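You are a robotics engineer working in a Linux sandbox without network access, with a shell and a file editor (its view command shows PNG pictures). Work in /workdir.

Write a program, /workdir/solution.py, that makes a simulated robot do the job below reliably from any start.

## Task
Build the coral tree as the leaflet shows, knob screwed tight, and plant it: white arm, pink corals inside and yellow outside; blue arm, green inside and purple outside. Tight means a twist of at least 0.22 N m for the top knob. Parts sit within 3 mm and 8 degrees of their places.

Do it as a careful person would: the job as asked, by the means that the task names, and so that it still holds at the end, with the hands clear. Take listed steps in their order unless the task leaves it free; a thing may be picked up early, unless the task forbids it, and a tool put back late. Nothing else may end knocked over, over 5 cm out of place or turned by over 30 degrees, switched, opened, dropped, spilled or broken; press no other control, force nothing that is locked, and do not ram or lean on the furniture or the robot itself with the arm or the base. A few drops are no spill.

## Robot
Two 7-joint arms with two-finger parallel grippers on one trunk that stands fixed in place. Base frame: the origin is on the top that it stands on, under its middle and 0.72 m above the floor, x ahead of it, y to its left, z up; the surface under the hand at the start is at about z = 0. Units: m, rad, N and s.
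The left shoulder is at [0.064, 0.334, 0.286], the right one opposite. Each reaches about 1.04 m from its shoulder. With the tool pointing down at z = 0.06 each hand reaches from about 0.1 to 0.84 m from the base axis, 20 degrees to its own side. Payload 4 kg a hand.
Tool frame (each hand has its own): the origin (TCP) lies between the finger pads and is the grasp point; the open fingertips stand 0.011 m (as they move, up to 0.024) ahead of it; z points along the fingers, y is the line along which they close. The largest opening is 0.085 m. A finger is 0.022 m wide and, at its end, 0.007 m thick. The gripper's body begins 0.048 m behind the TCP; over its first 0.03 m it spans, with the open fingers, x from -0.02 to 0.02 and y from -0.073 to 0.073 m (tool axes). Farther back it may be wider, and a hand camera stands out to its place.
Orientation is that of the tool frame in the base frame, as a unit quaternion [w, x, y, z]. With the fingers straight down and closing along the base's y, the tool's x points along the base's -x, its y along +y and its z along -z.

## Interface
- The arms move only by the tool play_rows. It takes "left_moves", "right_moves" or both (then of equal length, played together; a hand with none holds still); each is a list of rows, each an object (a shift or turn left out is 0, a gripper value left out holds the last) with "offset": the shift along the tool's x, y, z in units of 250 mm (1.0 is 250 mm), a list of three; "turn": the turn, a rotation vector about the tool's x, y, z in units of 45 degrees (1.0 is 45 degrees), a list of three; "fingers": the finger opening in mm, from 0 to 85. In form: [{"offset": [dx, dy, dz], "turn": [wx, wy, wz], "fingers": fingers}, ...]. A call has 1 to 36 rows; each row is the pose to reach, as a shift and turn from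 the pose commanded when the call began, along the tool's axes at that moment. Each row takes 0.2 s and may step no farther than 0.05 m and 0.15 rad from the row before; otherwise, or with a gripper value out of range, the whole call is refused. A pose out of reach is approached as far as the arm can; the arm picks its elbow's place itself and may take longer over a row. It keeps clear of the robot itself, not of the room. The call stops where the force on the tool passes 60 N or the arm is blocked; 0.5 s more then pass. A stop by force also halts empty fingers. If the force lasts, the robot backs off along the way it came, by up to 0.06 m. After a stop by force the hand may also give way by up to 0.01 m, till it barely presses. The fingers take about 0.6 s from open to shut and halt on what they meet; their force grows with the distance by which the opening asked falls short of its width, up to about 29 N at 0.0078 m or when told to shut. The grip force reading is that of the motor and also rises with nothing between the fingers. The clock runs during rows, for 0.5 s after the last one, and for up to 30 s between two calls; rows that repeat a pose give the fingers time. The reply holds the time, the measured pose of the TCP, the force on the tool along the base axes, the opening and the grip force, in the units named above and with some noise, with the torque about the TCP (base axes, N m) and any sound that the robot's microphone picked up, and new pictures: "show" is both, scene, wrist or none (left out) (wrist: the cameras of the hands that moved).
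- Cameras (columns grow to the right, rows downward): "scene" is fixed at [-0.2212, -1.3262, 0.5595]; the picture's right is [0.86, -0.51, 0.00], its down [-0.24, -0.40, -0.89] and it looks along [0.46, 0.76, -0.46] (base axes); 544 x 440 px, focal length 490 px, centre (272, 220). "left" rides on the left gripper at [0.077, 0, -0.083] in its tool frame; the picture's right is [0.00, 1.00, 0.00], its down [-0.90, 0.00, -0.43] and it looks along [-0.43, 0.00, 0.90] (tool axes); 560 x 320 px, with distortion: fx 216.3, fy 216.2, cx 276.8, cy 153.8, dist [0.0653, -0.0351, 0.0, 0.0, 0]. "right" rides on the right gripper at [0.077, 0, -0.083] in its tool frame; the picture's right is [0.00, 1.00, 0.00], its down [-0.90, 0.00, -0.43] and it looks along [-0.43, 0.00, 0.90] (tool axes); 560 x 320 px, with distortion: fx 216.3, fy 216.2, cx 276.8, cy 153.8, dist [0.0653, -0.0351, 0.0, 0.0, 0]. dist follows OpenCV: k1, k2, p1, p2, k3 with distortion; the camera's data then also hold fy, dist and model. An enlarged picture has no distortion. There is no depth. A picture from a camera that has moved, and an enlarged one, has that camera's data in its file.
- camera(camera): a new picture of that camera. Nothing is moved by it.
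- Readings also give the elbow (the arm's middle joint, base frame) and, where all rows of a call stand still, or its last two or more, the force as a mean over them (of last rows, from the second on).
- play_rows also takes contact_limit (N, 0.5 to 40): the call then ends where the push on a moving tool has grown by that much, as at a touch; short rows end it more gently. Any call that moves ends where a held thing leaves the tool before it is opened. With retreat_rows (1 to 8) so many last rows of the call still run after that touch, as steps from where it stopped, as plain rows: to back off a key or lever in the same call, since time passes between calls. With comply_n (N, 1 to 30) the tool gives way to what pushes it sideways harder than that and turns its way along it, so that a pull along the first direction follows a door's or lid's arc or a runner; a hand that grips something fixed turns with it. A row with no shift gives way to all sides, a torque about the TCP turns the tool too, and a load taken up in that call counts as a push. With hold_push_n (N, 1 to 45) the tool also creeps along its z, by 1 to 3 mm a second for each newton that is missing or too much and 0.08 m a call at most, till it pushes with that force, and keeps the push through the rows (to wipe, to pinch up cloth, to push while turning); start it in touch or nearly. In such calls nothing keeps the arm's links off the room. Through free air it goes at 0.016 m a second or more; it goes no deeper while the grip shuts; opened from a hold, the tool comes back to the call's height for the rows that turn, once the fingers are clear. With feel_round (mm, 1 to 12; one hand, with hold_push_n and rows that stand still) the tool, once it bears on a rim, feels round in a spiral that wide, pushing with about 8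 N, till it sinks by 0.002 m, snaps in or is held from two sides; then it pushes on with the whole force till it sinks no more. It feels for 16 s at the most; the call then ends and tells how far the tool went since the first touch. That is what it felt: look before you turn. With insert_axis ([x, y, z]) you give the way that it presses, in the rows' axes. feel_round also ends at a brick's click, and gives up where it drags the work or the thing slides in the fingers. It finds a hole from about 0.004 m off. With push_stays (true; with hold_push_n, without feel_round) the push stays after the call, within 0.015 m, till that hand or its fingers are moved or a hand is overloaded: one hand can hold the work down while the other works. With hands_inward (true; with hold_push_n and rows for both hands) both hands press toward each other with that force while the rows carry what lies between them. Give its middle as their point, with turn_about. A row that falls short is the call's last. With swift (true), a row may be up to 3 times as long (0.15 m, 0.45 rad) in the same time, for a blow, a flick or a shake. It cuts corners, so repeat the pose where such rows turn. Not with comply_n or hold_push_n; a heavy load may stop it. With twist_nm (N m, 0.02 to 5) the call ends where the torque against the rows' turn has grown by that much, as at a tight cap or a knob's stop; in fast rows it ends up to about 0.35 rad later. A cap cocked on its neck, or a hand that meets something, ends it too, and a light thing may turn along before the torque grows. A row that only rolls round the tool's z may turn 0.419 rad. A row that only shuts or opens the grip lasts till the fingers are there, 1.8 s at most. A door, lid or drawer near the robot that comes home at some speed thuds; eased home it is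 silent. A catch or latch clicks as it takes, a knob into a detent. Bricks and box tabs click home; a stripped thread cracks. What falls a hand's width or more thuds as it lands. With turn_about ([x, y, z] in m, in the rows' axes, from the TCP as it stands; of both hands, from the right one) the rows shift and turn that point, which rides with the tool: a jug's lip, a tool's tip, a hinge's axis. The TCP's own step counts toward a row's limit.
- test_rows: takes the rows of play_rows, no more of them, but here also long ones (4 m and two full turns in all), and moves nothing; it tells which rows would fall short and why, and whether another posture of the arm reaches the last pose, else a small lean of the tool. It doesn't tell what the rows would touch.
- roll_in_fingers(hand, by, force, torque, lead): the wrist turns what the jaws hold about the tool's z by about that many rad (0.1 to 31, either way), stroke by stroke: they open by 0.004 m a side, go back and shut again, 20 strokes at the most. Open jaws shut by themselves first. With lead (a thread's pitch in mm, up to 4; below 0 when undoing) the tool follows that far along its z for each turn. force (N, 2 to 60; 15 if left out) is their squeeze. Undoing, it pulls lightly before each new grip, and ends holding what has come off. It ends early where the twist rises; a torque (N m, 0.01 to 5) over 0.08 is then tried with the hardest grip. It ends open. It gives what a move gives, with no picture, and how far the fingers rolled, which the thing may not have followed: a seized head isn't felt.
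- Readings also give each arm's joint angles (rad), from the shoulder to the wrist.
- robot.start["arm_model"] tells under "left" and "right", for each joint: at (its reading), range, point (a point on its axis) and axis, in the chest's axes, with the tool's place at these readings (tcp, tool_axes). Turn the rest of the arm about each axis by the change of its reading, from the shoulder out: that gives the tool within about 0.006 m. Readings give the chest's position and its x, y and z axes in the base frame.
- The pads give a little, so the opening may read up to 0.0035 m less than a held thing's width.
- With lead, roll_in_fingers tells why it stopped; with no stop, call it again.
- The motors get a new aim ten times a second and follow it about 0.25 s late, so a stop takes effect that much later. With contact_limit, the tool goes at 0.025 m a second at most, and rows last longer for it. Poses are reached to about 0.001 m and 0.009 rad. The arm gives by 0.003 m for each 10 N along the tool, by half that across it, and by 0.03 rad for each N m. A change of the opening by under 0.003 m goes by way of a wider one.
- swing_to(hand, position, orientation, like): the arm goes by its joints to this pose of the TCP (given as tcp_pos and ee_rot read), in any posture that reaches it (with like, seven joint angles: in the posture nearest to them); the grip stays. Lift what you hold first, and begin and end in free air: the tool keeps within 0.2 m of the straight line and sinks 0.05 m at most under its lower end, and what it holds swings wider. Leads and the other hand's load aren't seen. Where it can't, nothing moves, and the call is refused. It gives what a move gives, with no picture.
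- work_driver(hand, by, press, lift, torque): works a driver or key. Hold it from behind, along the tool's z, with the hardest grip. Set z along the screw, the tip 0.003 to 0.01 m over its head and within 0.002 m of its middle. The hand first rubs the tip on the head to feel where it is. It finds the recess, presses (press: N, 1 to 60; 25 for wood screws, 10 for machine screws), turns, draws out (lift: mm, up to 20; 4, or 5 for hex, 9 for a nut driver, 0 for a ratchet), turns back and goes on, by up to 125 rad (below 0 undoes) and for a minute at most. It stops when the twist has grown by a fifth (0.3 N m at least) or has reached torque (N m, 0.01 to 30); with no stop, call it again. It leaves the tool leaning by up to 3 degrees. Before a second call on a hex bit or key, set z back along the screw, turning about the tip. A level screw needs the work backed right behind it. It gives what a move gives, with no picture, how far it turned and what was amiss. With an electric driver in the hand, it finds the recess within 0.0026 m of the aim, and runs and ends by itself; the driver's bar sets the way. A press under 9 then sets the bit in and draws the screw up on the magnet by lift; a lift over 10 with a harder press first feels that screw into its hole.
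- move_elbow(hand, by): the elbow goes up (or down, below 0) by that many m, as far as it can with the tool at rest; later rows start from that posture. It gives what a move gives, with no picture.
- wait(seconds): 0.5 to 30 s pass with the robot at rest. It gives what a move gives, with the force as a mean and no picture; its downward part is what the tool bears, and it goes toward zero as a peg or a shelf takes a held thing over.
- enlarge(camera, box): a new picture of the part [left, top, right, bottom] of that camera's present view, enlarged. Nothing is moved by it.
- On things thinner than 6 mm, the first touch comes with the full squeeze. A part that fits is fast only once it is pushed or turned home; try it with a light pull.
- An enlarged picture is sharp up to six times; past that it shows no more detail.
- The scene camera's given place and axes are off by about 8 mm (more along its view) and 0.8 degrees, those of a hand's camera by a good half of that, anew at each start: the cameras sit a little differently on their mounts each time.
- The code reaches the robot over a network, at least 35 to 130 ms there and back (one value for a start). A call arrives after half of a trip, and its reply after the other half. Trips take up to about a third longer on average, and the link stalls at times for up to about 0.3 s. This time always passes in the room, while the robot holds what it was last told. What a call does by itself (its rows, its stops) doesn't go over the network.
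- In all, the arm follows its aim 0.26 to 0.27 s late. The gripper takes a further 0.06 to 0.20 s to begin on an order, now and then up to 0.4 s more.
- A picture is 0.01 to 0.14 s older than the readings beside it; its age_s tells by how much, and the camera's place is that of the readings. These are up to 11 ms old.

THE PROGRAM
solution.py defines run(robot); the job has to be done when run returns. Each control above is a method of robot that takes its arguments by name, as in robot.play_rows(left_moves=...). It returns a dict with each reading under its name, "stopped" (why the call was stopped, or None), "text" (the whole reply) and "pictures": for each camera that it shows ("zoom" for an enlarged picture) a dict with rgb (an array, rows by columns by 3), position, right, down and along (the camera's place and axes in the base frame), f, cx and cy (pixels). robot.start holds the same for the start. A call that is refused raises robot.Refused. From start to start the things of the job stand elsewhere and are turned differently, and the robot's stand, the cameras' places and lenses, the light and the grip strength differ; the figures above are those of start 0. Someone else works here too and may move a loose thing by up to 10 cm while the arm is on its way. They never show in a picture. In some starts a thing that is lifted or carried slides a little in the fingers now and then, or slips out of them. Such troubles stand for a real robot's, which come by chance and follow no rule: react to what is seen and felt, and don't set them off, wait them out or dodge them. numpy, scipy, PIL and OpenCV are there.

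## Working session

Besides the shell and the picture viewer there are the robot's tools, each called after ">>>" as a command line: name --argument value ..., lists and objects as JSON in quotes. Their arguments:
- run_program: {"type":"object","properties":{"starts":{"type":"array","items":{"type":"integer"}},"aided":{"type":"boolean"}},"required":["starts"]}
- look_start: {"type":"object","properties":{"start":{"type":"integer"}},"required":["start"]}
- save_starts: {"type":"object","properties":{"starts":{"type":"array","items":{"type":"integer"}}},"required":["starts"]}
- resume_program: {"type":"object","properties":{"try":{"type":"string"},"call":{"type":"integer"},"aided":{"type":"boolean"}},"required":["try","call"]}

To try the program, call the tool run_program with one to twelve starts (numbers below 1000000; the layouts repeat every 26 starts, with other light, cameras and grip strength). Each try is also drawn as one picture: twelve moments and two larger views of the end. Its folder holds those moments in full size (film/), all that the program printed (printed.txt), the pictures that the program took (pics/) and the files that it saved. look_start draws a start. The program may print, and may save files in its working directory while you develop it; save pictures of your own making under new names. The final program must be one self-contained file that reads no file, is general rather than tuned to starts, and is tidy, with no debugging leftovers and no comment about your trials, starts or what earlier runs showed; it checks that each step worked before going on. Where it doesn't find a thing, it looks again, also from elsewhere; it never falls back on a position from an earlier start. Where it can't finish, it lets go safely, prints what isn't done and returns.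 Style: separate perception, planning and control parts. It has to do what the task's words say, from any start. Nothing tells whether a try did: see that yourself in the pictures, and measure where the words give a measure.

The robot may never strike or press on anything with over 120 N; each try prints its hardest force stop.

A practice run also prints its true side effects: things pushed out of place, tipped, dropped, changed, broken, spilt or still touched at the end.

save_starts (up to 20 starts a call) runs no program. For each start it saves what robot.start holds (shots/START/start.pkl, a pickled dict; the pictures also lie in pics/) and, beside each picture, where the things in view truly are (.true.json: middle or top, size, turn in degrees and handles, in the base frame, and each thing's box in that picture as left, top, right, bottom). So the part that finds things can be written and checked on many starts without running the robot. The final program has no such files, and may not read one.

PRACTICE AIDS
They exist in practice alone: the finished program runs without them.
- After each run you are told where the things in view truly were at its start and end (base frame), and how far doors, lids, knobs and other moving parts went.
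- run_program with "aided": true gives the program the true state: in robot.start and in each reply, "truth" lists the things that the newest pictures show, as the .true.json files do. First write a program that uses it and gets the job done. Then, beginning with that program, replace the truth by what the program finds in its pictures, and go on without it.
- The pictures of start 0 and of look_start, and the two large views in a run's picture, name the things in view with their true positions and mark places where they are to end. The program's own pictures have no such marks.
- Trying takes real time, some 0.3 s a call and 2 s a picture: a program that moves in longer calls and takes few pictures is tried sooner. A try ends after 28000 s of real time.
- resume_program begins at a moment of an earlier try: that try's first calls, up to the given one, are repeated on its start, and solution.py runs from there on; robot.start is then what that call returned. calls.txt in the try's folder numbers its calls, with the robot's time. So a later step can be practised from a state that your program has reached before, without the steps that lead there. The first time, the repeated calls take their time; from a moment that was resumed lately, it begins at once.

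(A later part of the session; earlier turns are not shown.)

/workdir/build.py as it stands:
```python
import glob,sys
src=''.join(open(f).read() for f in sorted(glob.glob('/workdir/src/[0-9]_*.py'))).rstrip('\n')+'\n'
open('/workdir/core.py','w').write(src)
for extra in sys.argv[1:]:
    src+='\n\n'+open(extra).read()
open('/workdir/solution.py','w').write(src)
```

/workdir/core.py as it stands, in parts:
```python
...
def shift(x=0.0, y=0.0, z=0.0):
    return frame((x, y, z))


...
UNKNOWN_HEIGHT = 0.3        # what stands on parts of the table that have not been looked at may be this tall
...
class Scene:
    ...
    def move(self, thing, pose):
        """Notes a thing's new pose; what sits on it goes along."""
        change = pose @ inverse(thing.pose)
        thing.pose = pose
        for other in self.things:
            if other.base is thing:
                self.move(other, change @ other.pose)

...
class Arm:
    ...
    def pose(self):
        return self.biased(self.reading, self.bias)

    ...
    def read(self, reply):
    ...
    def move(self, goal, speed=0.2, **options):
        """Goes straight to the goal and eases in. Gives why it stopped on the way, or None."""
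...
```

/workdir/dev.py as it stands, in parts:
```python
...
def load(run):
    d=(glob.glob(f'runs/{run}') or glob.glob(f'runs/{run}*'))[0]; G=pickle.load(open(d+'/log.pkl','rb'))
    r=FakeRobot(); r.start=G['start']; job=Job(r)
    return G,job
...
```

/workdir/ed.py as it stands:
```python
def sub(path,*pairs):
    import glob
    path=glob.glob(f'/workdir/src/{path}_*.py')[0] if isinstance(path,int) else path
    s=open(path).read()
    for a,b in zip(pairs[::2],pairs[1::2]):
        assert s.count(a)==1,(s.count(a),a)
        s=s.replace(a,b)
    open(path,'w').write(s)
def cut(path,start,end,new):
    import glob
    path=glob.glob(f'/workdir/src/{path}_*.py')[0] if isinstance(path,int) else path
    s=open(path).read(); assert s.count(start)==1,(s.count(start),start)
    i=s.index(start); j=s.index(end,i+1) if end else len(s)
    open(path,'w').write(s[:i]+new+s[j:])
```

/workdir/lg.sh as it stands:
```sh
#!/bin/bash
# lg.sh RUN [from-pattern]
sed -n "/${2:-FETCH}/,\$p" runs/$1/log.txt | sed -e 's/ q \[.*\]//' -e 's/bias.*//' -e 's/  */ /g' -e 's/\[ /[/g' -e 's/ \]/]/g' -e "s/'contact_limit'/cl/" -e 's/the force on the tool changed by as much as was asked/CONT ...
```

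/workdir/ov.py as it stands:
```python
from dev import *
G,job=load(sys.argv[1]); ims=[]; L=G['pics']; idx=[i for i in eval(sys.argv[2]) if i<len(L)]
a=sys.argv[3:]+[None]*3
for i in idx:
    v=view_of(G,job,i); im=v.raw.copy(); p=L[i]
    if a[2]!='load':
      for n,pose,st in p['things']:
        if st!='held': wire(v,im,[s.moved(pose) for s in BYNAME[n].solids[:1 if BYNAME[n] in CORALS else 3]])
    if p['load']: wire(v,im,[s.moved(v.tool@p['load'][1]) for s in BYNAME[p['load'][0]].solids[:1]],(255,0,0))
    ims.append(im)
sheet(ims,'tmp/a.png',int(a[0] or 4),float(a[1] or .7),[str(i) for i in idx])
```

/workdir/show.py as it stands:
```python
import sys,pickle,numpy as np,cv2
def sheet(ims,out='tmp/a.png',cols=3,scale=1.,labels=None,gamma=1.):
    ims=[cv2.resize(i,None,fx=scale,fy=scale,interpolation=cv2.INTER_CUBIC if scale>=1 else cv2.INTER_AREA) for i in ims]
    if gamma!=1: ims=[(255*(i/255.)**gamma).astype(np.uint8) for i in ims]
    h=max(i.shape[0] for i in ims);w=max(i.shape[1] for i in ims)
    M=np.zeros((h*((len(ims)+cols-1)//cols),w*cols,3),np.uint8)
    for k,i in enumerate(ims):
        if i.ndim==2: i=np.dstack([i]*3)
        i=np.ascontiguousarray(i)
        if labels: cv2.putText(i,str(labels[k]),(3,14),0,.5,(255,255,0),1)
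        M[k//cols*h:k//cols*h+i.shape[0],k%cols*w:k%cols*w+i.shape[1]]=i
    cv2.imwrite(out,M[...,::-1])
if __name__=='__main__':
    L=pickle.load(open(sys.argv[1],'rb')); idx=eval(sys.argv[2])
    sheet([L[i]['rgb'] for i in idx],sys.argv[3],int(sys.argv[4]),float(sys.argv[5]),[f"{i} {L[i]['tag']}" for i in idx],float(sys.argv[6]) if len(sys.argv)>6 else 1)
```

>>> run_program --starts '[2,6]' --aided true

```text
start 2: the program ran to its end; ended at 0 s after 0 calls; force stops 0; side effects: none; picture: runs/016_start2/film.png
truly, at the start (base frame, m): ballast weight middle [0.181, -0.317, 0.008], turned -104.0 degrees; ballast weight middle [0.386, -0.352, 0.008], turned -96.0 degrees; long collar middle [0.098, -0.664, 0.025], turned -80.0 degrees; white arm middle [0.278, -0.884, 0.006], turned -2.0 degrees; long collar middle [0.199, -0.687, 0.025], turned -88.0 degrees; blue arm middle [0.338, -0.795, 0.006], turned 2.0 degrees; short collar middle [0.309, -0.731, 0.013], turned -124.0 degrees; number tag middle [0.391, -0.729, 0.004], turned -86.0 degrees; pink coral middle [0.21, -0.2, 0.033], turned -99.0 degrees; pink coral middle [0.326, -0.162, 0.033], turned -49.0 degrees; yellow coral middle [0.379, -0.171, 0.041], turned -99.0 degrees; yellow coral middle [0.263, -0.209, 0.041], turned -49.0 degrees; green coral middle [0.219, -0.144, 0.029], turned -99.0 degrees; green coral middle [0.316, -0.217, 0.029], turned -49.0 degrees; purple coral middle [0.272, -0.154, 0.037], turned -99.0 degrees; purple coral middle [0.37, -0.226, 0.037], turned -49.0 degrees
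truly, at the end (base frame, m): ballast weight middle [0.181, -0.317, 0.008], turned -104.0 degrees; ballast weight middle [0.386, -0.352, 0.008], turned -96.0 degrees; long collar middle [0.098, -0.664, 0.025], turned -80.0 degrees; white arm middle [0.278, -0.884, 0.006], turned -2.0 degrees; long collar middle [0.199, -0.687, 0.025], turned -88.0 degrees; blue arm middle [0.338, -0.795, 0.006], turned 2.0 degrees; short collar middle [0.309, -0.731, 0.013], turned -124.0 degrees; number tag middle [0.391, -0.729, 0.004], turned -86.0 degrees; pink coral middle [0.21, -0.2, 0.033], turned -99.0 degrees; pink coral middle [0.326, -0.162, 0.033], turned -49.0 degrees; yellow coral middle [0.379, -0.171, 0.041], turned -99.0 degrees; yellow coral middle [0.263, -0.209, 0.041], turned -49.0 degrees; green coral middle [0.219, -0.144, 0.029], turned -99.0 degrees; green coral middle [0.316, -0.217, 0.029], turned -49.0 degrees; purple coral middle [0.272, -0.154, 0.037], turned -99.0 degrees; purple coral middle [0.37, -0.226, 0.037], turned -49.0 degrees
Traceback (most recent call last):
  File "solution.py", line 1785, in run
    _run(_Spy(robot))
    ~~~~^^^^^^^^^^^^^
  File "solution.py", line 1711, in run
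    job.survey()
    ~~~~~~~~~~^^
  File "solution.py", line 1553, in survey
    each.move(self.planner.raised(each, each.pose, UNKNOWN_HEIGHT + 0.08))
              ^^^^^^^^^^^^^^^^^^^
AttributeError: 'Planner' object has no attribute 'raised'

sim 0 s, real 0 s, 0 calls, 0 pictures

start 6: the program ran to its end; ended at 0 s after 0 calls; force stops 0; side effects: none; picture: runs/016_start6/film.png
truly, at the start (base frame, m): ballast weight middle [0.113, 0.022, 0.008], turned -71.0 degrees; ballast weight middle [0.415, 0.075, 0.008], turned -112.0 degrees; long collar middle [0.136, -0.28, 0.025], turned -111.0 degrees; white arm middle [0.37, -0.48, 0.006], turned 0.0 degrees; long collar middle [0.249, -0.326, 0.025], turned -63.0 degrees; blue arm middle [0.285, -0.409, 0.006], turned 4.0 degrees; short collar middle [0.378, -0.267, 0.013], turned -107.0 degrees; number tag middle [0.36, -0.328, 0.004], turned -91.0 degrees; pink coral middle [0.19, 0.201, 0.033], turned -102.0 degrees; pink coral middle [0.307, 0.233, 0.033], turned -52.0 degrees; yellow coral middle [0.36, 0.221, 0.041], turned -102.0 degrees; yellow coral middle [0.242, 0.189, 0.041], turned -52.0 degrees; green coral middle [0.201, 0.255, 0.029], turned -102.0 degrees; green coral middle [0.295, 0.178, 0.029], turned -52.0 degrees; purple coral middle [0.254, 0.244, 0.037], turned -102.0 degrees; purple coral middle [0.348, 0.166, 0.037], turned -52.0 degrees
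truly, at the end (base frame, m): ballast weight middle [0.113, 0.022, 0.008], turned -71.0 degrees; ballast weight middle [0.415, 0.075, 0.008], turned -112.0 degrees; long collar middle [0.136, -0.28, 0.025], turned -111.0 degrees; white arm middle [0.37, -0.48, 0.006], turned 0.0 degrees; long collar middle [0.249, -0.326, 0.025], turned -63.0 degrees; blue arm middle [0.285, -0.409, 0.006], turned 4.0 degrees; short collar middle [0.378, -0.267, 0.013], turned -107.0 degrees; number tag middle [0.36, -0.328, 0.004], turned -91.0 degrees; pink coral middle [0.19, 0.201, 0.033], turned -102.0 degrees; pink coral middle [0.307, 0.233, 0.033], turned -52.0 degrees; yellow coral middle [0.36, 0.221, 0.041], turned -102.0 degrees; yellow coral middle [0.242, 0.189, 0.041], turned -52.0 degrees; green coral middle [0.201, 0.255, 0.029], turned -102.0 degrees; green coral middle [0.295, 0.178, 0.029], turned -52.0 degrees; purple coral middle [0.254, 0.244, 0.037], turned -102.0 degrees; purple coral middle [0.348, 0.166, 0.037], turned -52.0 degrees
Traceback (most recent call last):
  File "solution.py", line 1785, in run
    _run(_Spy(robot))
    ~~~~^^^^^^^^^^^^^
  File "solution.py", line 1711, in run
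    job.survey()
    ~~~~~~~~~~^^
  File "solution.py", line 1553, in survey
    each.move(self.planner.raised(each, each.pose, UNKNOWN_HEIGHT + 0.08))
              ^^^^^^^^^^^^^^^^^^^
AttributeError: 'Planner' object has no attribute 'raised'

sim 0 s, real 0 s, 0 calls, 0 pictures
```

```bash
cd /workdir; python - <<'E'
from ed import *
sub(7,"each.move(self.planner.raised(each, each.pose, UNKNOWN_HEIGHT + 0.08))","each.move(shift(z=UNKNOWN_HEIGHT + 0.08 - each.pose[2, 3]) @ each.pose)")
E
cat >> build.py <<'E'
import ast,builtins,importlib,numpy,re
core=importlib.import_module('core'); text=open('/workdir/core.py').read(); tree=ast.parse(text)
N=list(ast.walk(tree))
stored={n.id for n in N if isinstance(n,ast.Name) and isinstance(n.ctx,ast.Store)}|{n.arg for n in N if isinstance(n,ast.arg)}
defs={n.name for n in N if isinstance(n,(ast.FunctionDef,ast.ClassDef))}
import symtable
def walk(t):
    for s in t.get_symbols():
        if s.is_global() and s.is_referenced() and not hasattr(core,s.get_name()) and not hasattr(builtins,s.get_name()): print('UNDEFINED',s.get_name(),'in',t.get_name())
        if t.get_type()=='function' and s.is_local() and not s.is_referenced() and not s.get_name().startswith(('_','.','self')) and not any(s.get_name() in d.get_identifiers() for d in desc(t)): print('unused local',s.get_name(),'in',t.get_name())
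    for c in t.get_children(): walk(c)
def desc(t): return [d for c in t.get_children() for d in [c]+desc(c)]
walk(symtable.symtable(text,'core','exec'))
own={n.attr for n in N if isinstance(n,ast.Attribute) and isinstance(n.ctx,ast.Store)}|defs|{n.target.id for n in N if isinstance(n,ast.AnnAssign)}|{'NORMALS'}
lib=set().union(*map(dir,(numpy,numpy.linalg,numpy.ndarray,core.cv2,core.math,core.itertools,core.Rotation,list,dict,set,str)))|{'start','Refused','play_rows','swing_to','enlarge','roll_in_fingers','wait','x','camera','test_rows'}
used={n.attr for n in N if isinstance(n,ast.Attribute) and isinstance(n.ctx,ast.Load)}
for a in used-own-lib: print('UNKNOWN ATTRIBUTE',a)
used|={n.id for n in N if isinstance(n,ast.Name) and isinstance(n.ctx,ast.Load)}
tops={t.id for n in tree.body if isinstance(n,ast.Assign) for x in n.targets for t in ast.walk(x) if isinstance(t,ast.Name)}
u=(own|tops)-used-{'run','__init__','__post_init__'}
if u: print('unused:',*sorted(u))
E
python build.py logx.py
```

```text
UNDEFINED x in top
UNDEFINED y in top
UNDEFINED step in top
unused local step in straight
unused local length in rectangle
unused local width in rectangle
unused local z in rectangle
unused local radius in through_holes
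unused local facing in through_holes
unused local base in leaflet_steps
unused local x in leaflet_steps
unused local blockers in refine
unused local moved in misses
unused local face in find_leaflet
unused local kind in all
unused local state in all
unused local without in standing
unused local floor in blockers
unused local thing in note
unused local seen in note
unused local view in note
unused local rest in candidates
unused local spread in calibrate
unused local blockers in calibrate
unused local tray in free_holes
unused local coral in free_holes
unused local tray in coral_shares
unused local pose in pick
unused local floor in route
unused local robot in __init__
unused local away in look_at
unused local facing in look_at
unused local mark in calibrate
unused local knob in tighten
unused: TIGHT force lean torque
```

>>> run_program --starts '[2,6]' --aided true

```text
start 2: the program ran to its end; ended at 940 s after 448 calls; force stops 0; side effects: none; picture: runs/017_start2/film.png
truly, at the start (base frame, m): ballast weight middle [0.181, -0.317, 0.008], turned -104.0 degrees; ballast weight middle [0.386, -0.352, 0.008], turned -96.0 degrees; long collar middle [0.098, -0.664, 0.025], turned -80.0 degrees; white arm middle [0.278, -0.884, 0.006], turned -2.0 degrees; long collar middle [0.199, -0.687, 0.025], turned -88.0 degrees; blue arm middle [0.338, -0.795, 0.006], turned 2.0 degrees; short collar middle [0.309, -0.731, 0.013], turned -124.0 degrees; number tag middle [0.391, -0.729, 0.004], turned -86.0 degrees; pink coral middle [0.21, -0.2, 0.033], turned -99.0 degrees; pink coral middle [0.326, -0.162, 0.033], turned -49.0 degrees; yellow coral middle [0.379, -0.171, 0.041], turned -99.0 degrees; yellow coral middle [0.263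, -0.209, 0.041], turned -49.0 degrees; green coral middle [0.219, -0.144, 0.029], turned -99.0 degrees; green coral middle [0.316, -0.217, 0.029], turned -49.0 degrees; purple coral middle [0.272, -0.154, 0.037], turned -99.0 degrees; purple coral middle [0.37, -0.226, 0.037], turned -49.0 degrees
truly, at the end (base frame, m): ballast weight middle [0.29, -0.448, 0.02], turned -90.0 degrees; ballast weight middle [0.291, -0.592, 0.02], turned -90.0 degrees; long collar middle [0.291, -0.52, 0.099], turned -90.0 degrees; white arm middle [0.29, -0.52, 0.068], turned 90.0 degrees; long collar middle [0.29, -0.52, 0.037], turned 180.0 degrees; blue arm middle [0.29, -0.52, 0.13], turned 180.0 degrees; short collar middle [0.29, -0.52, 0.148], turned -90.0 degrees; number tag middle [0.29, -0.519, 0.165], turned -90.0 degrees; pink coral middle [0.29, -0.439, 0.083], turned -42.0 degrees; pink coral middle [0.29, -0.6, 0.083], turned -132.0 degrees; yellow coral middle [0.291, -0.649, 0.091], turned 105.0 degrees; yellow coral middle [0.29, -0.39, 0.091], turned -71.0 degrees; green coral middle [0.23, -0.521, 0.141], turned 128.0 degrees; green coral middle [0.349, -0.519, 0.141], turned -45.0 degrees; purple coral middle [0.179, -0.52, 0.148], turned -178.0 degrees; purple coral middle [0.4, -0.52, 0.149], turned -104.0 degrees
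sim 940 s, real 1063 s, 448 calls, 133 pictures

start 6: the program ran to its end; ended at 202 s after 87 calls; force stops 0; side effects: coral ballast0 is still touched; picture: runs/017_start6/film.png
truly, at the start (base frame, m): ballast weight middle [0.113, 0.022, 0.008], turned -71.0 degrees; ballast weight middle [0.415, 0.075, 0.008], turned -112.0 degrees; long collar middle [0.136, -0.28, 0.025], turned -111.0 degrees; white arm middle [0.37, -0.48, 0.006], turned 0.0 degrees; long collar middle [0.249, -0.326, 0.025], turned -63.0 degrees; blue arm middle [0.285, -0.409, 0.006], turned 4.0 degrees; short collar middle [0.378, -0.267, 0.013], turned -107.0 degrees; number tag middle [0.36, -0.328, 0.004], turned -91.0 degrees; pink coral middle [0.19, 0.201, 0.033], turned -102.0 degrees; pink coral middle [0.307, 0.233, 0.033], turned -52.0 degrees; yellow coral middle [0.36, 0.221, 0.041], turned -102.0 degrees; yellow coral middle [0.242, 0.189, 0.041], turned -52.0 degrees; green coral middle [0.201, 0.255, 0.029], turned -102.0 degrees; green coral middle [0.295, 0.178, 0.029], turned -52.0 degrees; purple coral middle [0.254, 0.244, 0.037], turned -102.0 degrees; purple coral middle [0.348, 0.166, 0.037], turned -52.0 degrees
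truly, at the end (base frame, m): ballast weight middle [0.289, -0.047, 0.02], turned 90.0 degrees; ballast weight middle [0.29, -0.19, 0.02], turned -90.0 degrees; long collar middle [0.136, -0.28, 0.025], turned -111.0 degrees; white arm middle [0.37, -0.48, 0.006], turned 0.0 degrees; long collar middle [0.249, -0.326, 0.025], turned -63.0 degrees; blue arm middle [0.285, -0.409, 0.006], turned 4.0 degrees; short collar middle [0.378, -0.267, 0.013], turned -107.0 degrees; number tag middle [0.36, -0.328, 0.004], turned -91.0 degrees; pink coral middle [0.19, 0.201, 0.033], turned -102.0 degrees; pink coral middle [0.307, 0.233, 0.033], turned -52.0 degrees; yellow coral middle [0.36, 0.221, 0.041], turned -102.0 degrees; yellow coral middle [0.242, 0.189, 0.041], turned -52.0 degrees; green coral middle [0.201, 0.255, 0.029], turned -102.0 degrees; green coral middle [0.295, 0.178, 0.029], turned -52.0 degrees; purple coral middle [0.254, 0.244, 0.037], turned -102.0 degrees; purple coral middle [0.348, 0.166, 0.037], turned -52.0 degrees
Traceback (most recent call last):
  File "solution.py", line 1785, in run
    _run(_Spy(robot))
    ~~~~^^^^^^^^^^^^^
  File "solution.py", line 1713, in run
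    job.carry_out(step)
    ~~~~~~~~~~~~~^^^^^^
  File "solution.py", line 1700, in carry_out
    self.make(plan)
    ~~~~~~~~~^^^^^^
  File "solution.py", line 1685, in make
    self.deliver(plan)
    ~~~~~~~~~~~~^^^^^^
  File "solution.py", line 1665, in deliver
    raise Mishap(f"the {thing.kind.name} does not go in")
<run_path>.Mishap: the ballast weight does not go in

sim 202 s, real 231 s, 87 calls, 28 pictures
```

```bash
cd /workdir; python - <<'E'
from ed import *
sub('build.py',"        if t.get_type()=='function' and s.is_local()","        if 0 and s.is_local()","if s.is_global() and","if t.get_name()!='top' and s.is_global() and")
E
./lg.sh 017_start6 "FETCH ballast" 330 | tail -14; ./lg.sh 017_start2 FETCH 700 | grep "FETCH\|CONTACT\|!!\|text" | sed 's/ from \[.*//; s/; the commanded pose now.*//' 
```

```text
 183.2 play 1 #78 l [220.3 80. 22.7] yaw -105.2 lean 168.1 err [-0.3 0.3 0.2] F [0. -0.55 0.63] M [-0.05 -0.14 -0.02] op 60.0 
 183.2 pic 25 carry_out/make/_fetch/fetch 
 183.2 seen ballast weight q 0.46 sight 0.88 col 0.37 d [-0.34 -1.73 0.] tool [1.72 -0.12 -0.36] rot [-0.48 0.01 -2.32]
 184.7 play 4 #80 l [220.6 80. 42.8] yaw -104.9 lean 168.3 err [0.3 0. 0.2] F [0.3 0.4 -4.9] M [-0.01 0.03 0.02] op 60.0 
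 185.9 play 3 #81 l [220.9 79.7 103.2] yaw -105.1 lean 168.0 err [0.4 0.1 0.8] F [0.6 -0.1 -4.2] M [0. 0.01 -0.03] op 60.0 
 194.7 swing #82 l [288.2 -45.2 85.2] yaw 89.4 lean 168.4 err [0.4 -0.2 -0.4] F [-0.4 -0.2 -4.5] M [0. 0.01 -0.02] op 60.0 
 194.7 pic 26 _out/make/deliver/check_load 
 194.7 seen ballast weight q 0.40 sight 0.86 col 0.34 d [0.04 -1.74 -2.85] tool [-1.13 0.07 3.14] rot [0.07 -11.98 0.07]
 194.7 pic 27 run/carry_out/make/deliver 
 194.7 seen stand q 0.81 sight 0.32 col 0.85 d [1.64 -1.08 0.] tool [-1.04 1.65 0.21] rot [0.02 0. 0.11]
 196.3 play 4 #85 l [287.4 -45.3 60.] yaw 89.6 lean 168.2 err [-0.4 -0.2 0.4] F [0.5 -0.4 -3.2] M [0.02 -0.03 0.] op 60.0 
 197.5 play 11 {cl: 8} #86 l [287.5 -45.2 60.] yaw 89.6 lean 168.3 err [-0.3 -0.1 0.] F [-0.1 0.6 -2.8] M [0.02 0.05 0.03] op 60.0 stopped in row 3 (left hand): CONTACT; the commanded pose now lies on the row's line, as far along as the tool got
 201.5 text: ['the left tool went since the first touch: [0.0008, -0.0006, -0.021]']
 201.5 play 2 {'hold_push_n': 8, 'feel_round': 5, 'insert_axis': [np.float64(0.2025312673981518), np.float64(-0.00011853190480168049), np.float64(0.9792757893853423)]} #87 l [288.6 -45.7 38.8] yaw 89.7 lean 167.9 err [0. 0. 0.] F [-0.38 -0.04 -0.32] M [0.02 -0.06 -0.02] op 60.0 stopped in row 2 (left hand): it sank and bears aga
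 68.1 FETCH ballast weight right tilt -12 off 0 gap 11 cost 1.80 (pick 1.13)
 108.0 FETCH ballast weight right tilt -30 off -6 gap 11 cost 6.02 (pick 1.66)
 144.2 FETCH ballast weight right tilt -0 off -0 gap 11 cost 2.51 (pick 0.55)
 177.2 FETCH long collar right tilt -48 off 8 gap 11 cost 2.01 (pick 0.00)
 218.7 FETCH white arm right tilt -22 off -50 gap 11 cost 1.46 (pick 0.09)
 259.1 FETCH long collar right tilt -48 off -0 gap 11 cost 1.88 (pick 0.00)
 291.0 FETCH blue arm right tilt -12 off 33 gap 11 cost 1.01 (pick 0.00)
 306.7 FETCH blue arm right tilt -12 off 33 gap 11 cost 0.80 (pick 0.00)
 314.1 FETCH blue arm right tilt 12 off -33 gap 11 cost 1.06 (pick 0.00)
 352.7 FETCH short collar right tilt 12 off -0 gap 11 cost 0.87 (pick 0.02)
 381.5 FETCH number tag right tilt -0 off -0 gap 11 cost 0.30 (pick 0.00)
 407.7 FETCH top knob right tilt 12 off 0 gap 11 cost 1.36 (pick 0.15)
 445.5 FETCH top knob right tilt -0 off 0 gap 11 cost 0.19 (pick 0.02)
 529.3 text: ['fingers rolled: 12.566', 'strokes: 5']
 589.4 text: ['fingers rolled: 12.741', 'strokes: 5']
 650.5 text: ['fingers rolled: 12.392', 'strokes: 5']
 672.3 text: ['fingers rolled: 0.017', 'strokes: 2']
 679.0 FETCH pink coral right tilt -12 off -2 gap 11 cost 1.40 (pick 0.83)
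 707.7 play 9 {cl: 8} #293 r [291.1 -603.8 118.2] yaw -89.8 lean 168.2 err [0.4 -0.5 -0.] F [-0.6 0. 0.3] M [-0.02 0.03 -0.05] op 27.6 stopped in row 5 (right hand): CONTACT
 712.3 text: ['the right tool went since the first touch: [-0.001, 0.0017, -0.0179]']
 715.1 FETCH pink coral right tilt -12 off -2 gap 11 cost 2.29 (pick 1.56)
 742.8 play 9 {cl: 8} #315 r [291.7 -437.7 115.9] yaw 60.0 lean 167.8 err [-0.5 -0.8 -0.] F [0.3 -1.7 1.3] M [-0.08 0.01 0.] op 27.7 stopped in row 6 (right hand): CONTACT
 746.5 text: ['the right tool went since the first touch: [-0.0007, -0.0014, -0.0159]']
 749.5 FETCH yellow coral right tilt -0 off -0 gap 11 cost 0.39 (pick 0.00)
 779.4 FETCH yellow coral right tilt -12 off -0 gap 11 cost 1.69 (pick 0.97)
 804.2 play 9 {cl: 8} #358 r [294.8 -382.8 117.9] yaw 60.1 lean 167.9 err [1. 0.6 -0.] F [0.2 0.1 1.] M [0.01 0.02 0.01] op 27.5 stopped in row 6 (right hand): CONTACT
 811.2 text: ['the right tool went since the first touch: [-0.0017, -0.005, -0.0182]']
 814.0 FETCH green coral right tilt -0 off -0 gap 11 cost 0.51 (pick 0.16)
 844.9 FETCH green coral right tilt -12 off -2 gap 11 cost 1.23 (pick 0.50)
 871.6 play 9 {cl: 8} #401 r [229. -521.5 178.] yaw -150.2 lean 167.8 err [1.1 0.2 -0.] F [1.1 3.3 0.5] M [0.12 -0.04 0.02] op 27.3 stopped in row 7 (right hand): CONTACT
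 875.5 text: ['the right tool went since the first touch: [0.0009, 0.0008, -0.0159]']
 878.5 FETCH purple coral right tilt -0 off 0 gap 11 cost 0.39 (pick 0.00)
 907.5 FETCH purple coral right tilt 12 off -0 gap 11 cost 0.55 (pick 0.00)
 933.9 play 9 {cl: 8} #444 r [183.5 -520.4 177.6] yaw -179.9 lean 168.5 err [2.1 -0. -0.] F [3.8 2.4 -0.7] M [0.07 -0.19 -0.01] op 28.0 stopped in row 7 (right hand): CONTACT
 937.3 text: ['the right tool went since the first touch: [0.0014, 0.0007, -0.0145]']
```

View /workdir/runs/017_start2/film.png

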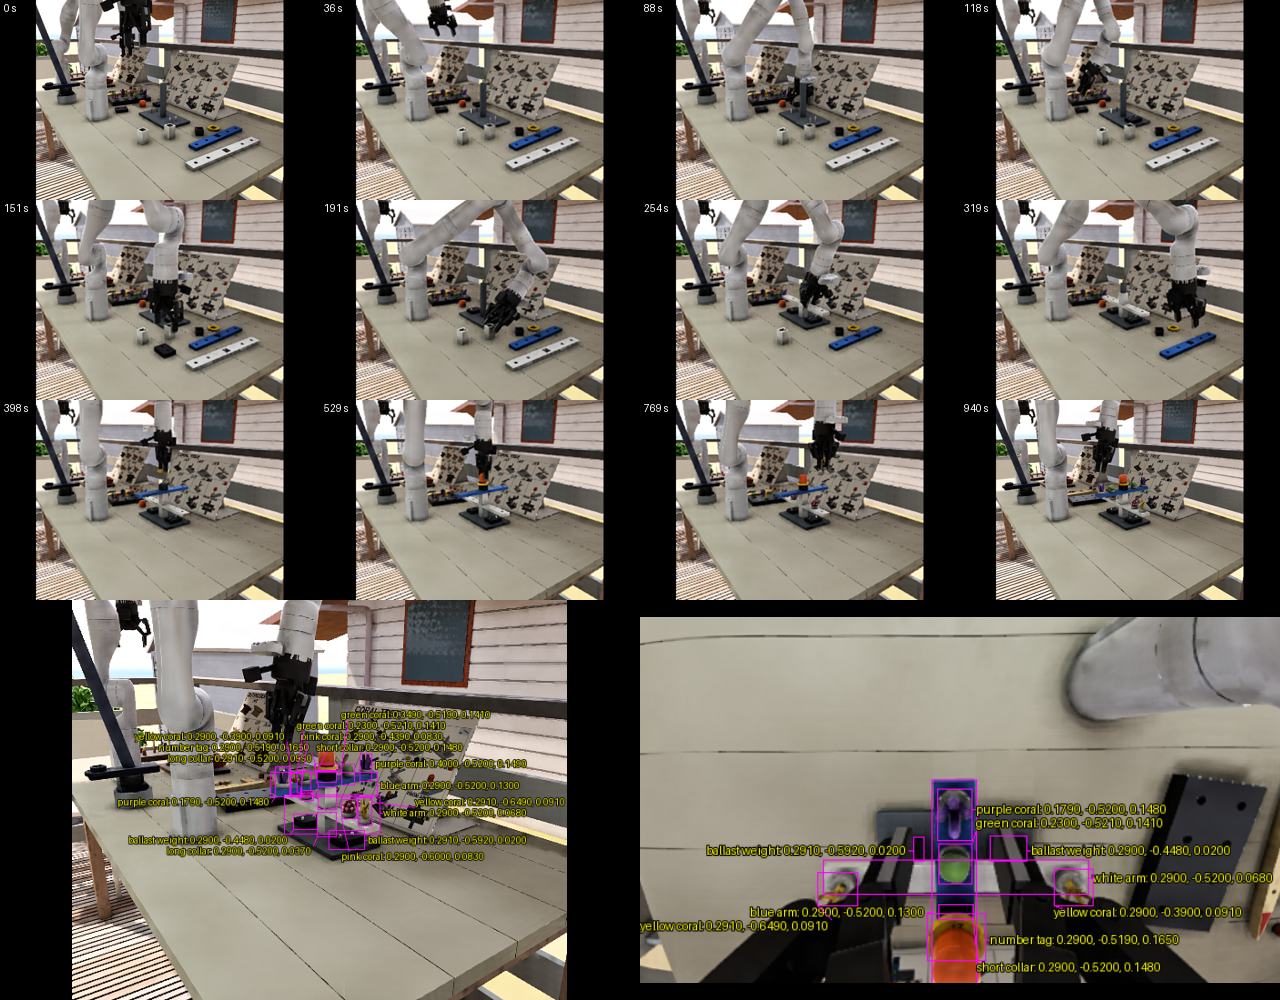

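```bash
cd /workdir; grep -n "roll_in" runs/017_start2/calls.txt | cut -c1-300; ./lg.sh 017_start2 "FETCH blue" 230 | head -12;  ./lg.sh 017_start2 "FETCH pink" 150 | grep "FETCH\|seen" | sed 's/ from \[.*//; s/ rot.*//' | awk '{$1="";print}' | head -34;  python ov.py 017_start2 "[j for i,p in enumerate(L) if 'check_load' in p['tag'] and 'coral' in p['load'][0] for j in (i-4,i-3,i,i+1)][4:24]" 4 .75
```

```text
270:270 529.3 s roll_in_fingers
271:271 589.4 s roll_in_fingers
272:272 650.5 s roll_in_fingers
273:273 672.3 s roll_in_fingers
 291.0 FETCH blue arm right tilt -12 off 33 gap 11 cost 1.01 (pick 0.00) from [339.2 -795. 0.] yaw 2.4 lean 0.0 to [290.5 -520.2 124.] yaw 0.1 lean 0.0
 292.3 play 1 #150 r [292.2 -529.4 259.6] yaw -89.9 lean 132.0 err [1.5 0.5 0.6] F [-0.05 0.11 -0.02] M [0.02 -0.02 0.] op 58.2 
 297.1 swing #151 r [372.5 -794. 106.7] yaw 2.2 lean 168.0 err [0.5 -0.4 0.1] F [1.2 -0.1 -1.3] M [0.07 0.06 0.03] op 58.2 
 297.1 pic 43 carry_out/make/_fetch/fetch 
 297.1 seen blue arm q 0.96 sight 0.94 col 1.00 d [-0.39 -0.15 0.] tool [-0.39 0.13 0.08] rot [-0.01 0. -0.04]
 298.4 play 2 #153 r [370.8 -794. 106.4] yaw 2.2 lean 168.0 err [-0.8 -0.3 -0.1] F [-0.7 0.2 -0.3] M [0.01 0.02 -0.02] op 58.2 
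 302.3 play 16 {cl: 5} #154 r [370.9 -793.1 27.2] yaw 2.2 lean 168.0 err [-0.7 0.6 0.7] F [0. 0.4 0.3] M [-0.01 -0.05 0.] op 58.2 
 302.3 pic 44 carry_out/make/_fetch/fetch 
 302.3 seen blue arm q 0.00 sight 0.76 col 0.00 d [0. 0. 0.] tool [0. 0. 0.] rot [0.2 -0. 0.93]
 303.9 play 1 #156 r [371.6 -793.5 28.1] yaw 2.2 lean 168.0 err [-0.4 0.6 1.2] F [-0.11 -0.17 0.07] M [0. -0.01 -0.02] op 0.0 
 305.4 play 1 #157 r [371.6 -793.5 28.] yaw 2.2 lean 168.0 err [-0.4 0.6 1.1] F [-0.13 0.24 -0.04] M [-0.01 -0.02 0.04] op 58.8 
 306.7 play 3 #158 r [371.3 -792.2 107.5] yaw 2.2 lean 168.0 err [-0.4 1.5 0.9] F [-0.2 0. -0.9] M [-0.02 0.01 0.] op 58.8 
 FETCH pink coral right tilt -12 off -2 gap 11 cost 1.40 (pick 0.83)
 seen tray q 0.77 sight 0.72 col 0.78 d [-1.81 0.16 0.] tool [-1.77 0.13 0.37]
 seen pink coral q 0.33 sight 0.91 col 0.88 d [1.05 -0.92 0.] tool [1.16 0.74 -0.24]
 seen pink coral q 0.37 sight 0.56 col 0.98 d [-0.11 1.52 -2.46] tool [-0.97 0.09 2.72]
 seen white arm q 0.92 sight 0.31 col 0.91 d [0.11 -0.2 0.] tool [0.2 -0.11 -0.04]
 seen pink coral q 0.25 sight 1.00 col 0.73 d [0.1 0.42 0.] tool [-0.42 -0.1 0.09]
 FETCH pink coral right tilt -12 off -2 gap 11 cost 2.29 (pick 1.56)
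 seen tray q 0.61 sight 0.31 col 0.76 d [-0.72 -0.76 0.] tool [-0.57 0.86 0.13]
 seen pink coral q 0.24 sight 0.91 col 0.94 d [2.24 0.85 0.] tool [2.03 -1.2 -0.44]
 seen pink coral q 0.47 sight 0.55 col 0.99 d [0.31 0.49 -1.49] tool [0.87 0.03 1.34]
 seen white arm q 0.63 sight 0.34 col 0.85 d [-0.1 0.64 0.] tool [0.5 -0.4 -0.1]
 seen pink coral q 0.26 sight 1.00 col 0.81 d [-0.17 0.08 0.] tool [-0.01 -0.19 0.]
 FETCH yellow coral right tilt -0 off -0 gap 11 cost 0.39 (pick 0.00)
 seen tray q 0.76 sight 0.57 col 0.80 d [2.44 0.19 0.] tool [1.16 2.16 0.]
 seen yellow coral q 0.41 sight 1.00 col 0.98 d [-0.77 -2.42 0.] tool [-2.53 0.28 0.]
 seen yellow coral q 0.45 sight 1.00 col 0.98 d [-1.27 -3.39 0.] tool [-3.62 0.21 -0.]
 seen yellow coral q 0.40 sight 0.70 col 0.94 d [-1.74 -4.2 0.] tool [-4.54 0.11 -0.01]
 seen yellow coral q 0.27 sight 0.68 col 0.75 d [-0.4 -5.42 4.2] tool [5.42 0.39 -4.2]
 seen white arm q 0.92 sight 0.21 col 1.00 d [0.25 -0.41 0.] tool [0.41 -0.25 0.]
 seen yellow coral q 0.49 sight 1.00 col 0.97 d [0.55 1.12 0.] tool [-1.12 -0.55 -0.]
 FETCH yellow coral right tilt -12 off -0 gap 11 cost 1.69 (pick 0.97)
 seen tray q 0.74 sight 0.80 col 0.79 d [1.1 -2.61 0.] tool [-2.35 1.49 0.51]
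 seen yellow coral q 0.38 sight 1.00 col 0.99 d [-1.93 -2.29 0.] tool [-2.51 -1.55 0.53]
 seen yellow coral q 0.34 sight 0.68 col 0.82 d [-1.45 -4.22 0.] tool [-4.3 -0.78 0.92]
 seen yellow coral q 0.29 sight 0.52 col 0.97 d [-0.22 -5.01 0.] tool [-4.88 0.57 1.04]
 seen yellow coral q 0.29 sight 0.81 col 0.92 d [0.43 0.21 1.18] tool [0.14 0.27 -1.24]
 seen white arm q 0.56 sight 0.28 col 0.87 d [1.89 4.59 0.] tool [4.8 -0.67 -1.04]
 seen yellow coral q 0.22 sight 1.00 col 0.83 d [1.25 -1.22 0.] tool [-0.42 1.69 0.1]
 FETCH green coral right tilt -0 off -0 gap 11 cost 0.51 (pick 0.16)
 seen tray q 0.62 sight 0.78 col 0.72 d [-0.43 2.59 0.] tool [-0.85 -2.49 -0.]
 seen green coral q 0.37 sight 1.00 col 1.00 d [-2.01 -1.69 0.] tool [-1.72 1.99 -0.]
 seen green coral q 0.37 sight 0.97 col 1.00 d [-2.65 -0.82 0.] tool [-2.49 1.21 0.]
 seen green coral q 0.43 sight 0.67 col 1.00 d [-1.81 0.89 0.] tool [-1.93 -0.6 -0.]
 seen green coral q 0.48 sight 0.76 col 1.00 d [-1.92 -0.43 -4.16] tool [-1.93 0.42 4.16]
```

View /workdir/tmp/a.png

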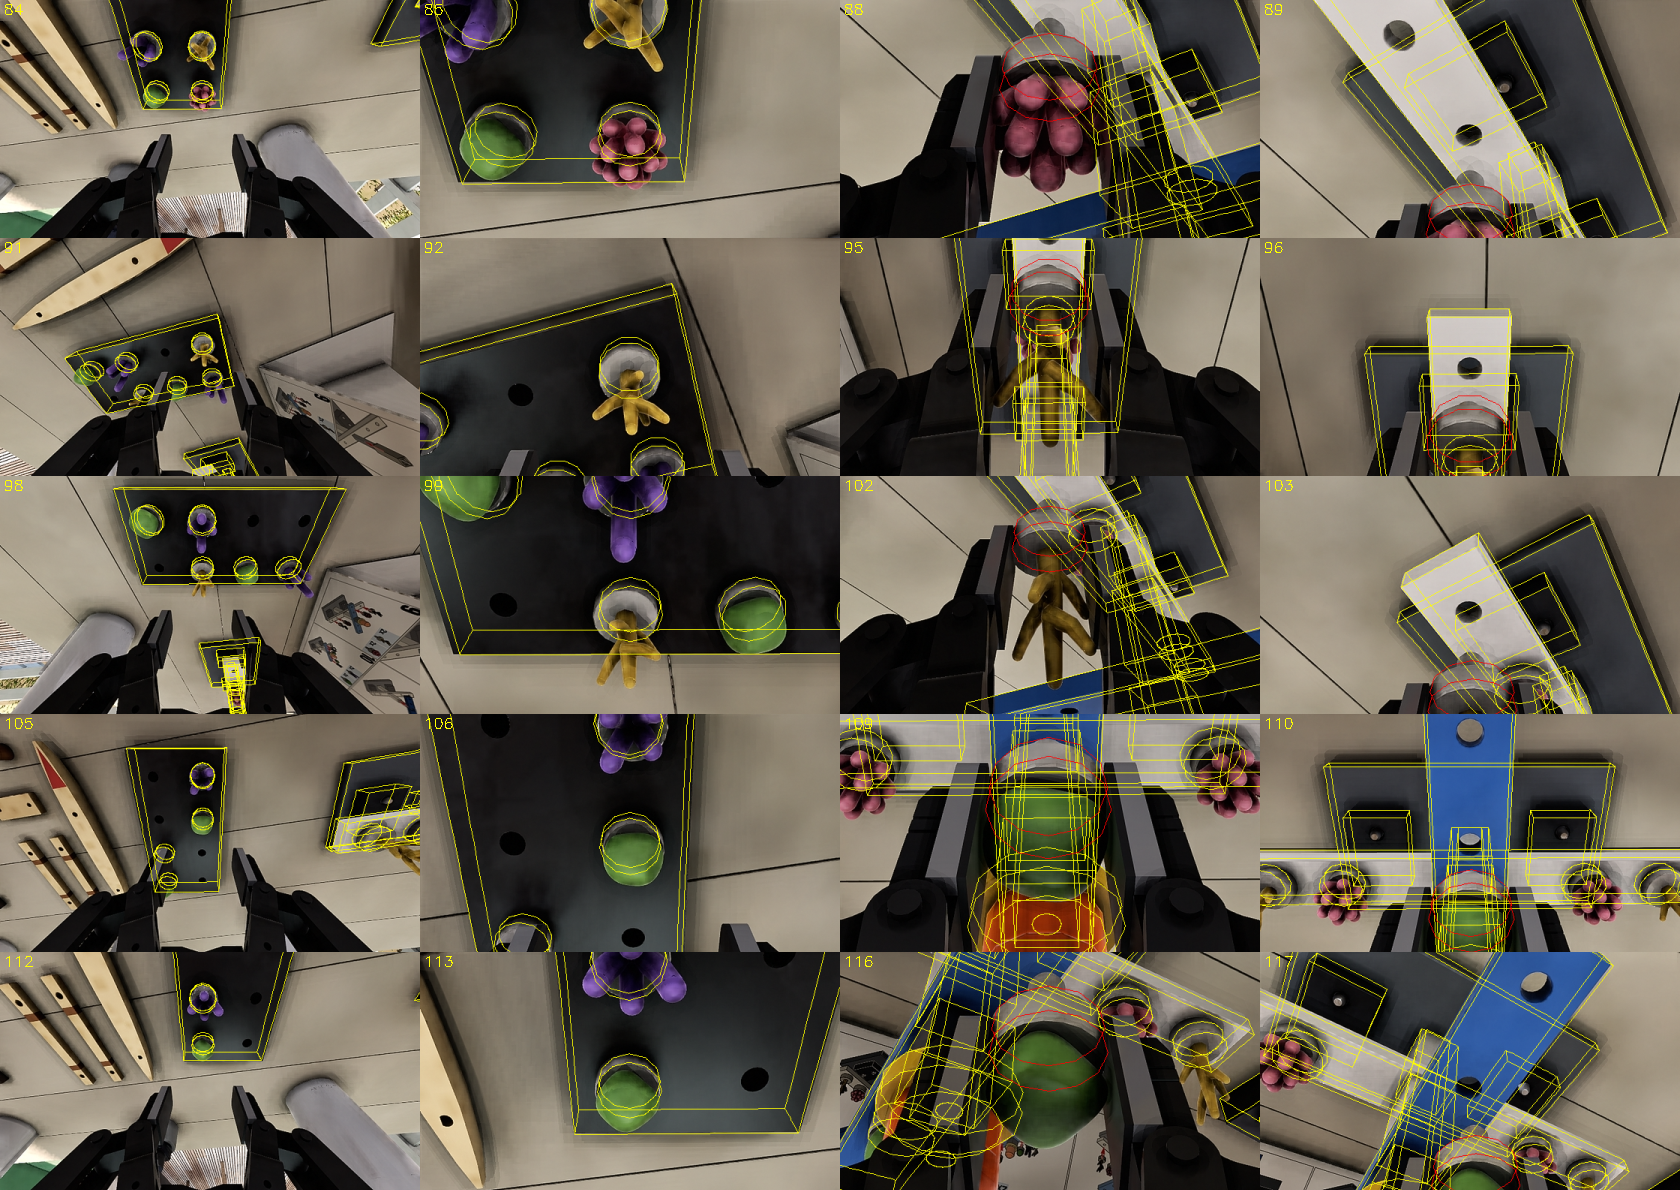

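```bash
cd /workdir; ./lg.sh 017_start2 "FETCH blue" 150 | grep "FETCH\|candid" | head -5; ./lg.sh 017_start6 FETCH 170 | grep "FETCH\|seen\|candid"| sed 's/ d \[[^]]*\]//'; grep -o "it sank.*" runs/017_start6/log.txt; python - <<'E'
from dev import *
ims=[]
G,job=load('017_start6')
for i in (23,25,26,27): ims.append(G['pics'][i]['rgb'])
G,job=load('017_start2')
for i,p in enumerate(G['pics']):
    if 'check_load' in p['tag'] and ('coral' in p['load'][0] or 'knob' in p['load'][0]): ims.append(p['rgb'])
ims+=[G['pics'][i]['rgb'] for i in (76,97)]
sheet(ims,'tmp/a.png',4,.75,None,.7)
E
```

```text
 291.0 FETCH blue arm right tilt -12 off 33 gap 11 cost 1.01 (pick 0.00) from [339.2 -795. 0.] yaw 2.4 lean 0.0 to [290.5 -520.2 124.] yaw 0.1 lean 0.
 306.7 FETCH blue arm right tilt -12 off 33 gap 11 cost 0.80 (pick 0.00) from [338.8 -795.2 0.] yaw 2.4 lean 0.0 to [290.5 -520.2 124.] yaw 0.1 lean 0
 311.7 candidates blue arm 0.3s [(0.98, '[332.1 -857.4 0.] yaw 0.6'), (0.51, '[382.3 -856.8 0.] yaw 0.6')]
 314.1 candidates blue arm 0.3s [(0.98, '[332.3 -857.5 0.] yaw 0.6'), (0.48, '[162.3 -859.5 0.] yaw 0.7'), (0.48, '[502.2 -855.6 0.] yaw 0.6')]
 314.1 FETCH blue arm right tilt 12 off -33 gap 11 cost 1.06 (pick 0.00) from [332.3 -857.5 0.] yaw 0.6 lean 0.0 to [290.5 -520.2 124.] yaw -179.9 lea
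 49.2 FETCH ballast weight left tilt -12 off 0 gap 11 cost 2.98 (pick 0.23) from [415.1 74.5 0.] yaw 158.0 lean 0.0 to [290.4 -192.3 12.] yaw 179.9 lean 0.0
 114.7 seen ballast weight q 0.71 sight 1.00 col 0.98 tool [0.86 0.95 -0.17] rot [0.12 -0. 0.57]
 119.6 seen ballast weight q 0.49 sight 1.00 col 0.90 tool [0.6 -0.99 -0.13] rot [-0.42 0. -1.91]
 121.4 seen ballast weight q 0.43 sight 0.89 col 0.47 tool [1.55 -0.15 -0.34] rot [-0.45 -0. -2.09]
 129.8 seen ballast weight q 0.76 sight 0.89 col 0.30 tool [-1.72 -0.11 3.6] rot [-0.07 1.46 0.03]
 129.8 seen stand q 0.69 sight 0.38 col 0.88 tool [3.42 -3.21 -0.76] rot [-0.01 0. -0.04]
 138.9 seen ballast weight q 0.45 sight 0.86 col 0.57 tool [1.97 -0.59 -0.43] rot [0.02 -0. 0.08]
 138.9 FETCH ballast weight left tilt -22 off 4 gap 11 cost 2.08 (pick 0.08) from [113.2 21.3 0.] yaw 19.1 lean 0.0 to [220. 81.5 0.] yaw -15.0 lean 0.0
 151.6 seen ballast weight q 0.73 sight 0.98 col 0.93 tool [-1.42 0.53 0.57] rot [0.01 0. 0.03]
 156.5 seen ballast weight q 0.53 sight 1.00 col 0.86 tool [2.9 -0.83 -1.16] rot [-0.48 -0. -1.2]
 158.3 seen ballast weight q 0.55 sight 0.89 col 0.53 tool [2.75 0.49 -1.1] rot [-1.33 0. -3.31]
 164.5 seen ballast weight q 0.81 sight 0.90 col 0.80 tool [-0.69 -0.08 2.87] rot [-0.01 0.02 -0.03]
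 171.8 seen ballast weight q 0.55 sight 1.00 col 0.73 tool [0.58 -0.34 -0.23] rot [-0.07 -0. -0.18]
 171.8 FETCH ballast weight left tilt -12 off -0 gap 11 cost 0.51 (pick 0.00) from [220. 81.5 0.] yaw -15.0 lean 0.0 to [287.7 -46.7 12.] yaw 179.6 lean 0.0
 176.5 seen ballast weight q 0.74 sight 1.00 col 0.95 tool [-0.29 -0.94 0.06] rot [0.02 0. 0.07]
 181.4 seen ballast weight q 0.49 sight 1.00 col 0.82 tool [0.89 -0.65 -0.19] rot [-0.58 0.01 -2.77]
 183.2 seen ballast weight q 0.46 sight 0.88 col 0.37 tool [1.72 -0.12 -0.36] rot [-0.48 0.01 -2.32]
 194.7 seen ballast weight q 0.40 sight 0.86 col 0.34 tool [-1.13 0.07 3.14] rot [0.07 -11.98 0.07]
 194.7 seen stand q 0.81 sight 0.32 col 0.85 tool [-1.04 1.65 0.21] rot [0.02 0. 0.11]
it sank and bears again, or is held from two sides; the commanded pose is now the measured one
```

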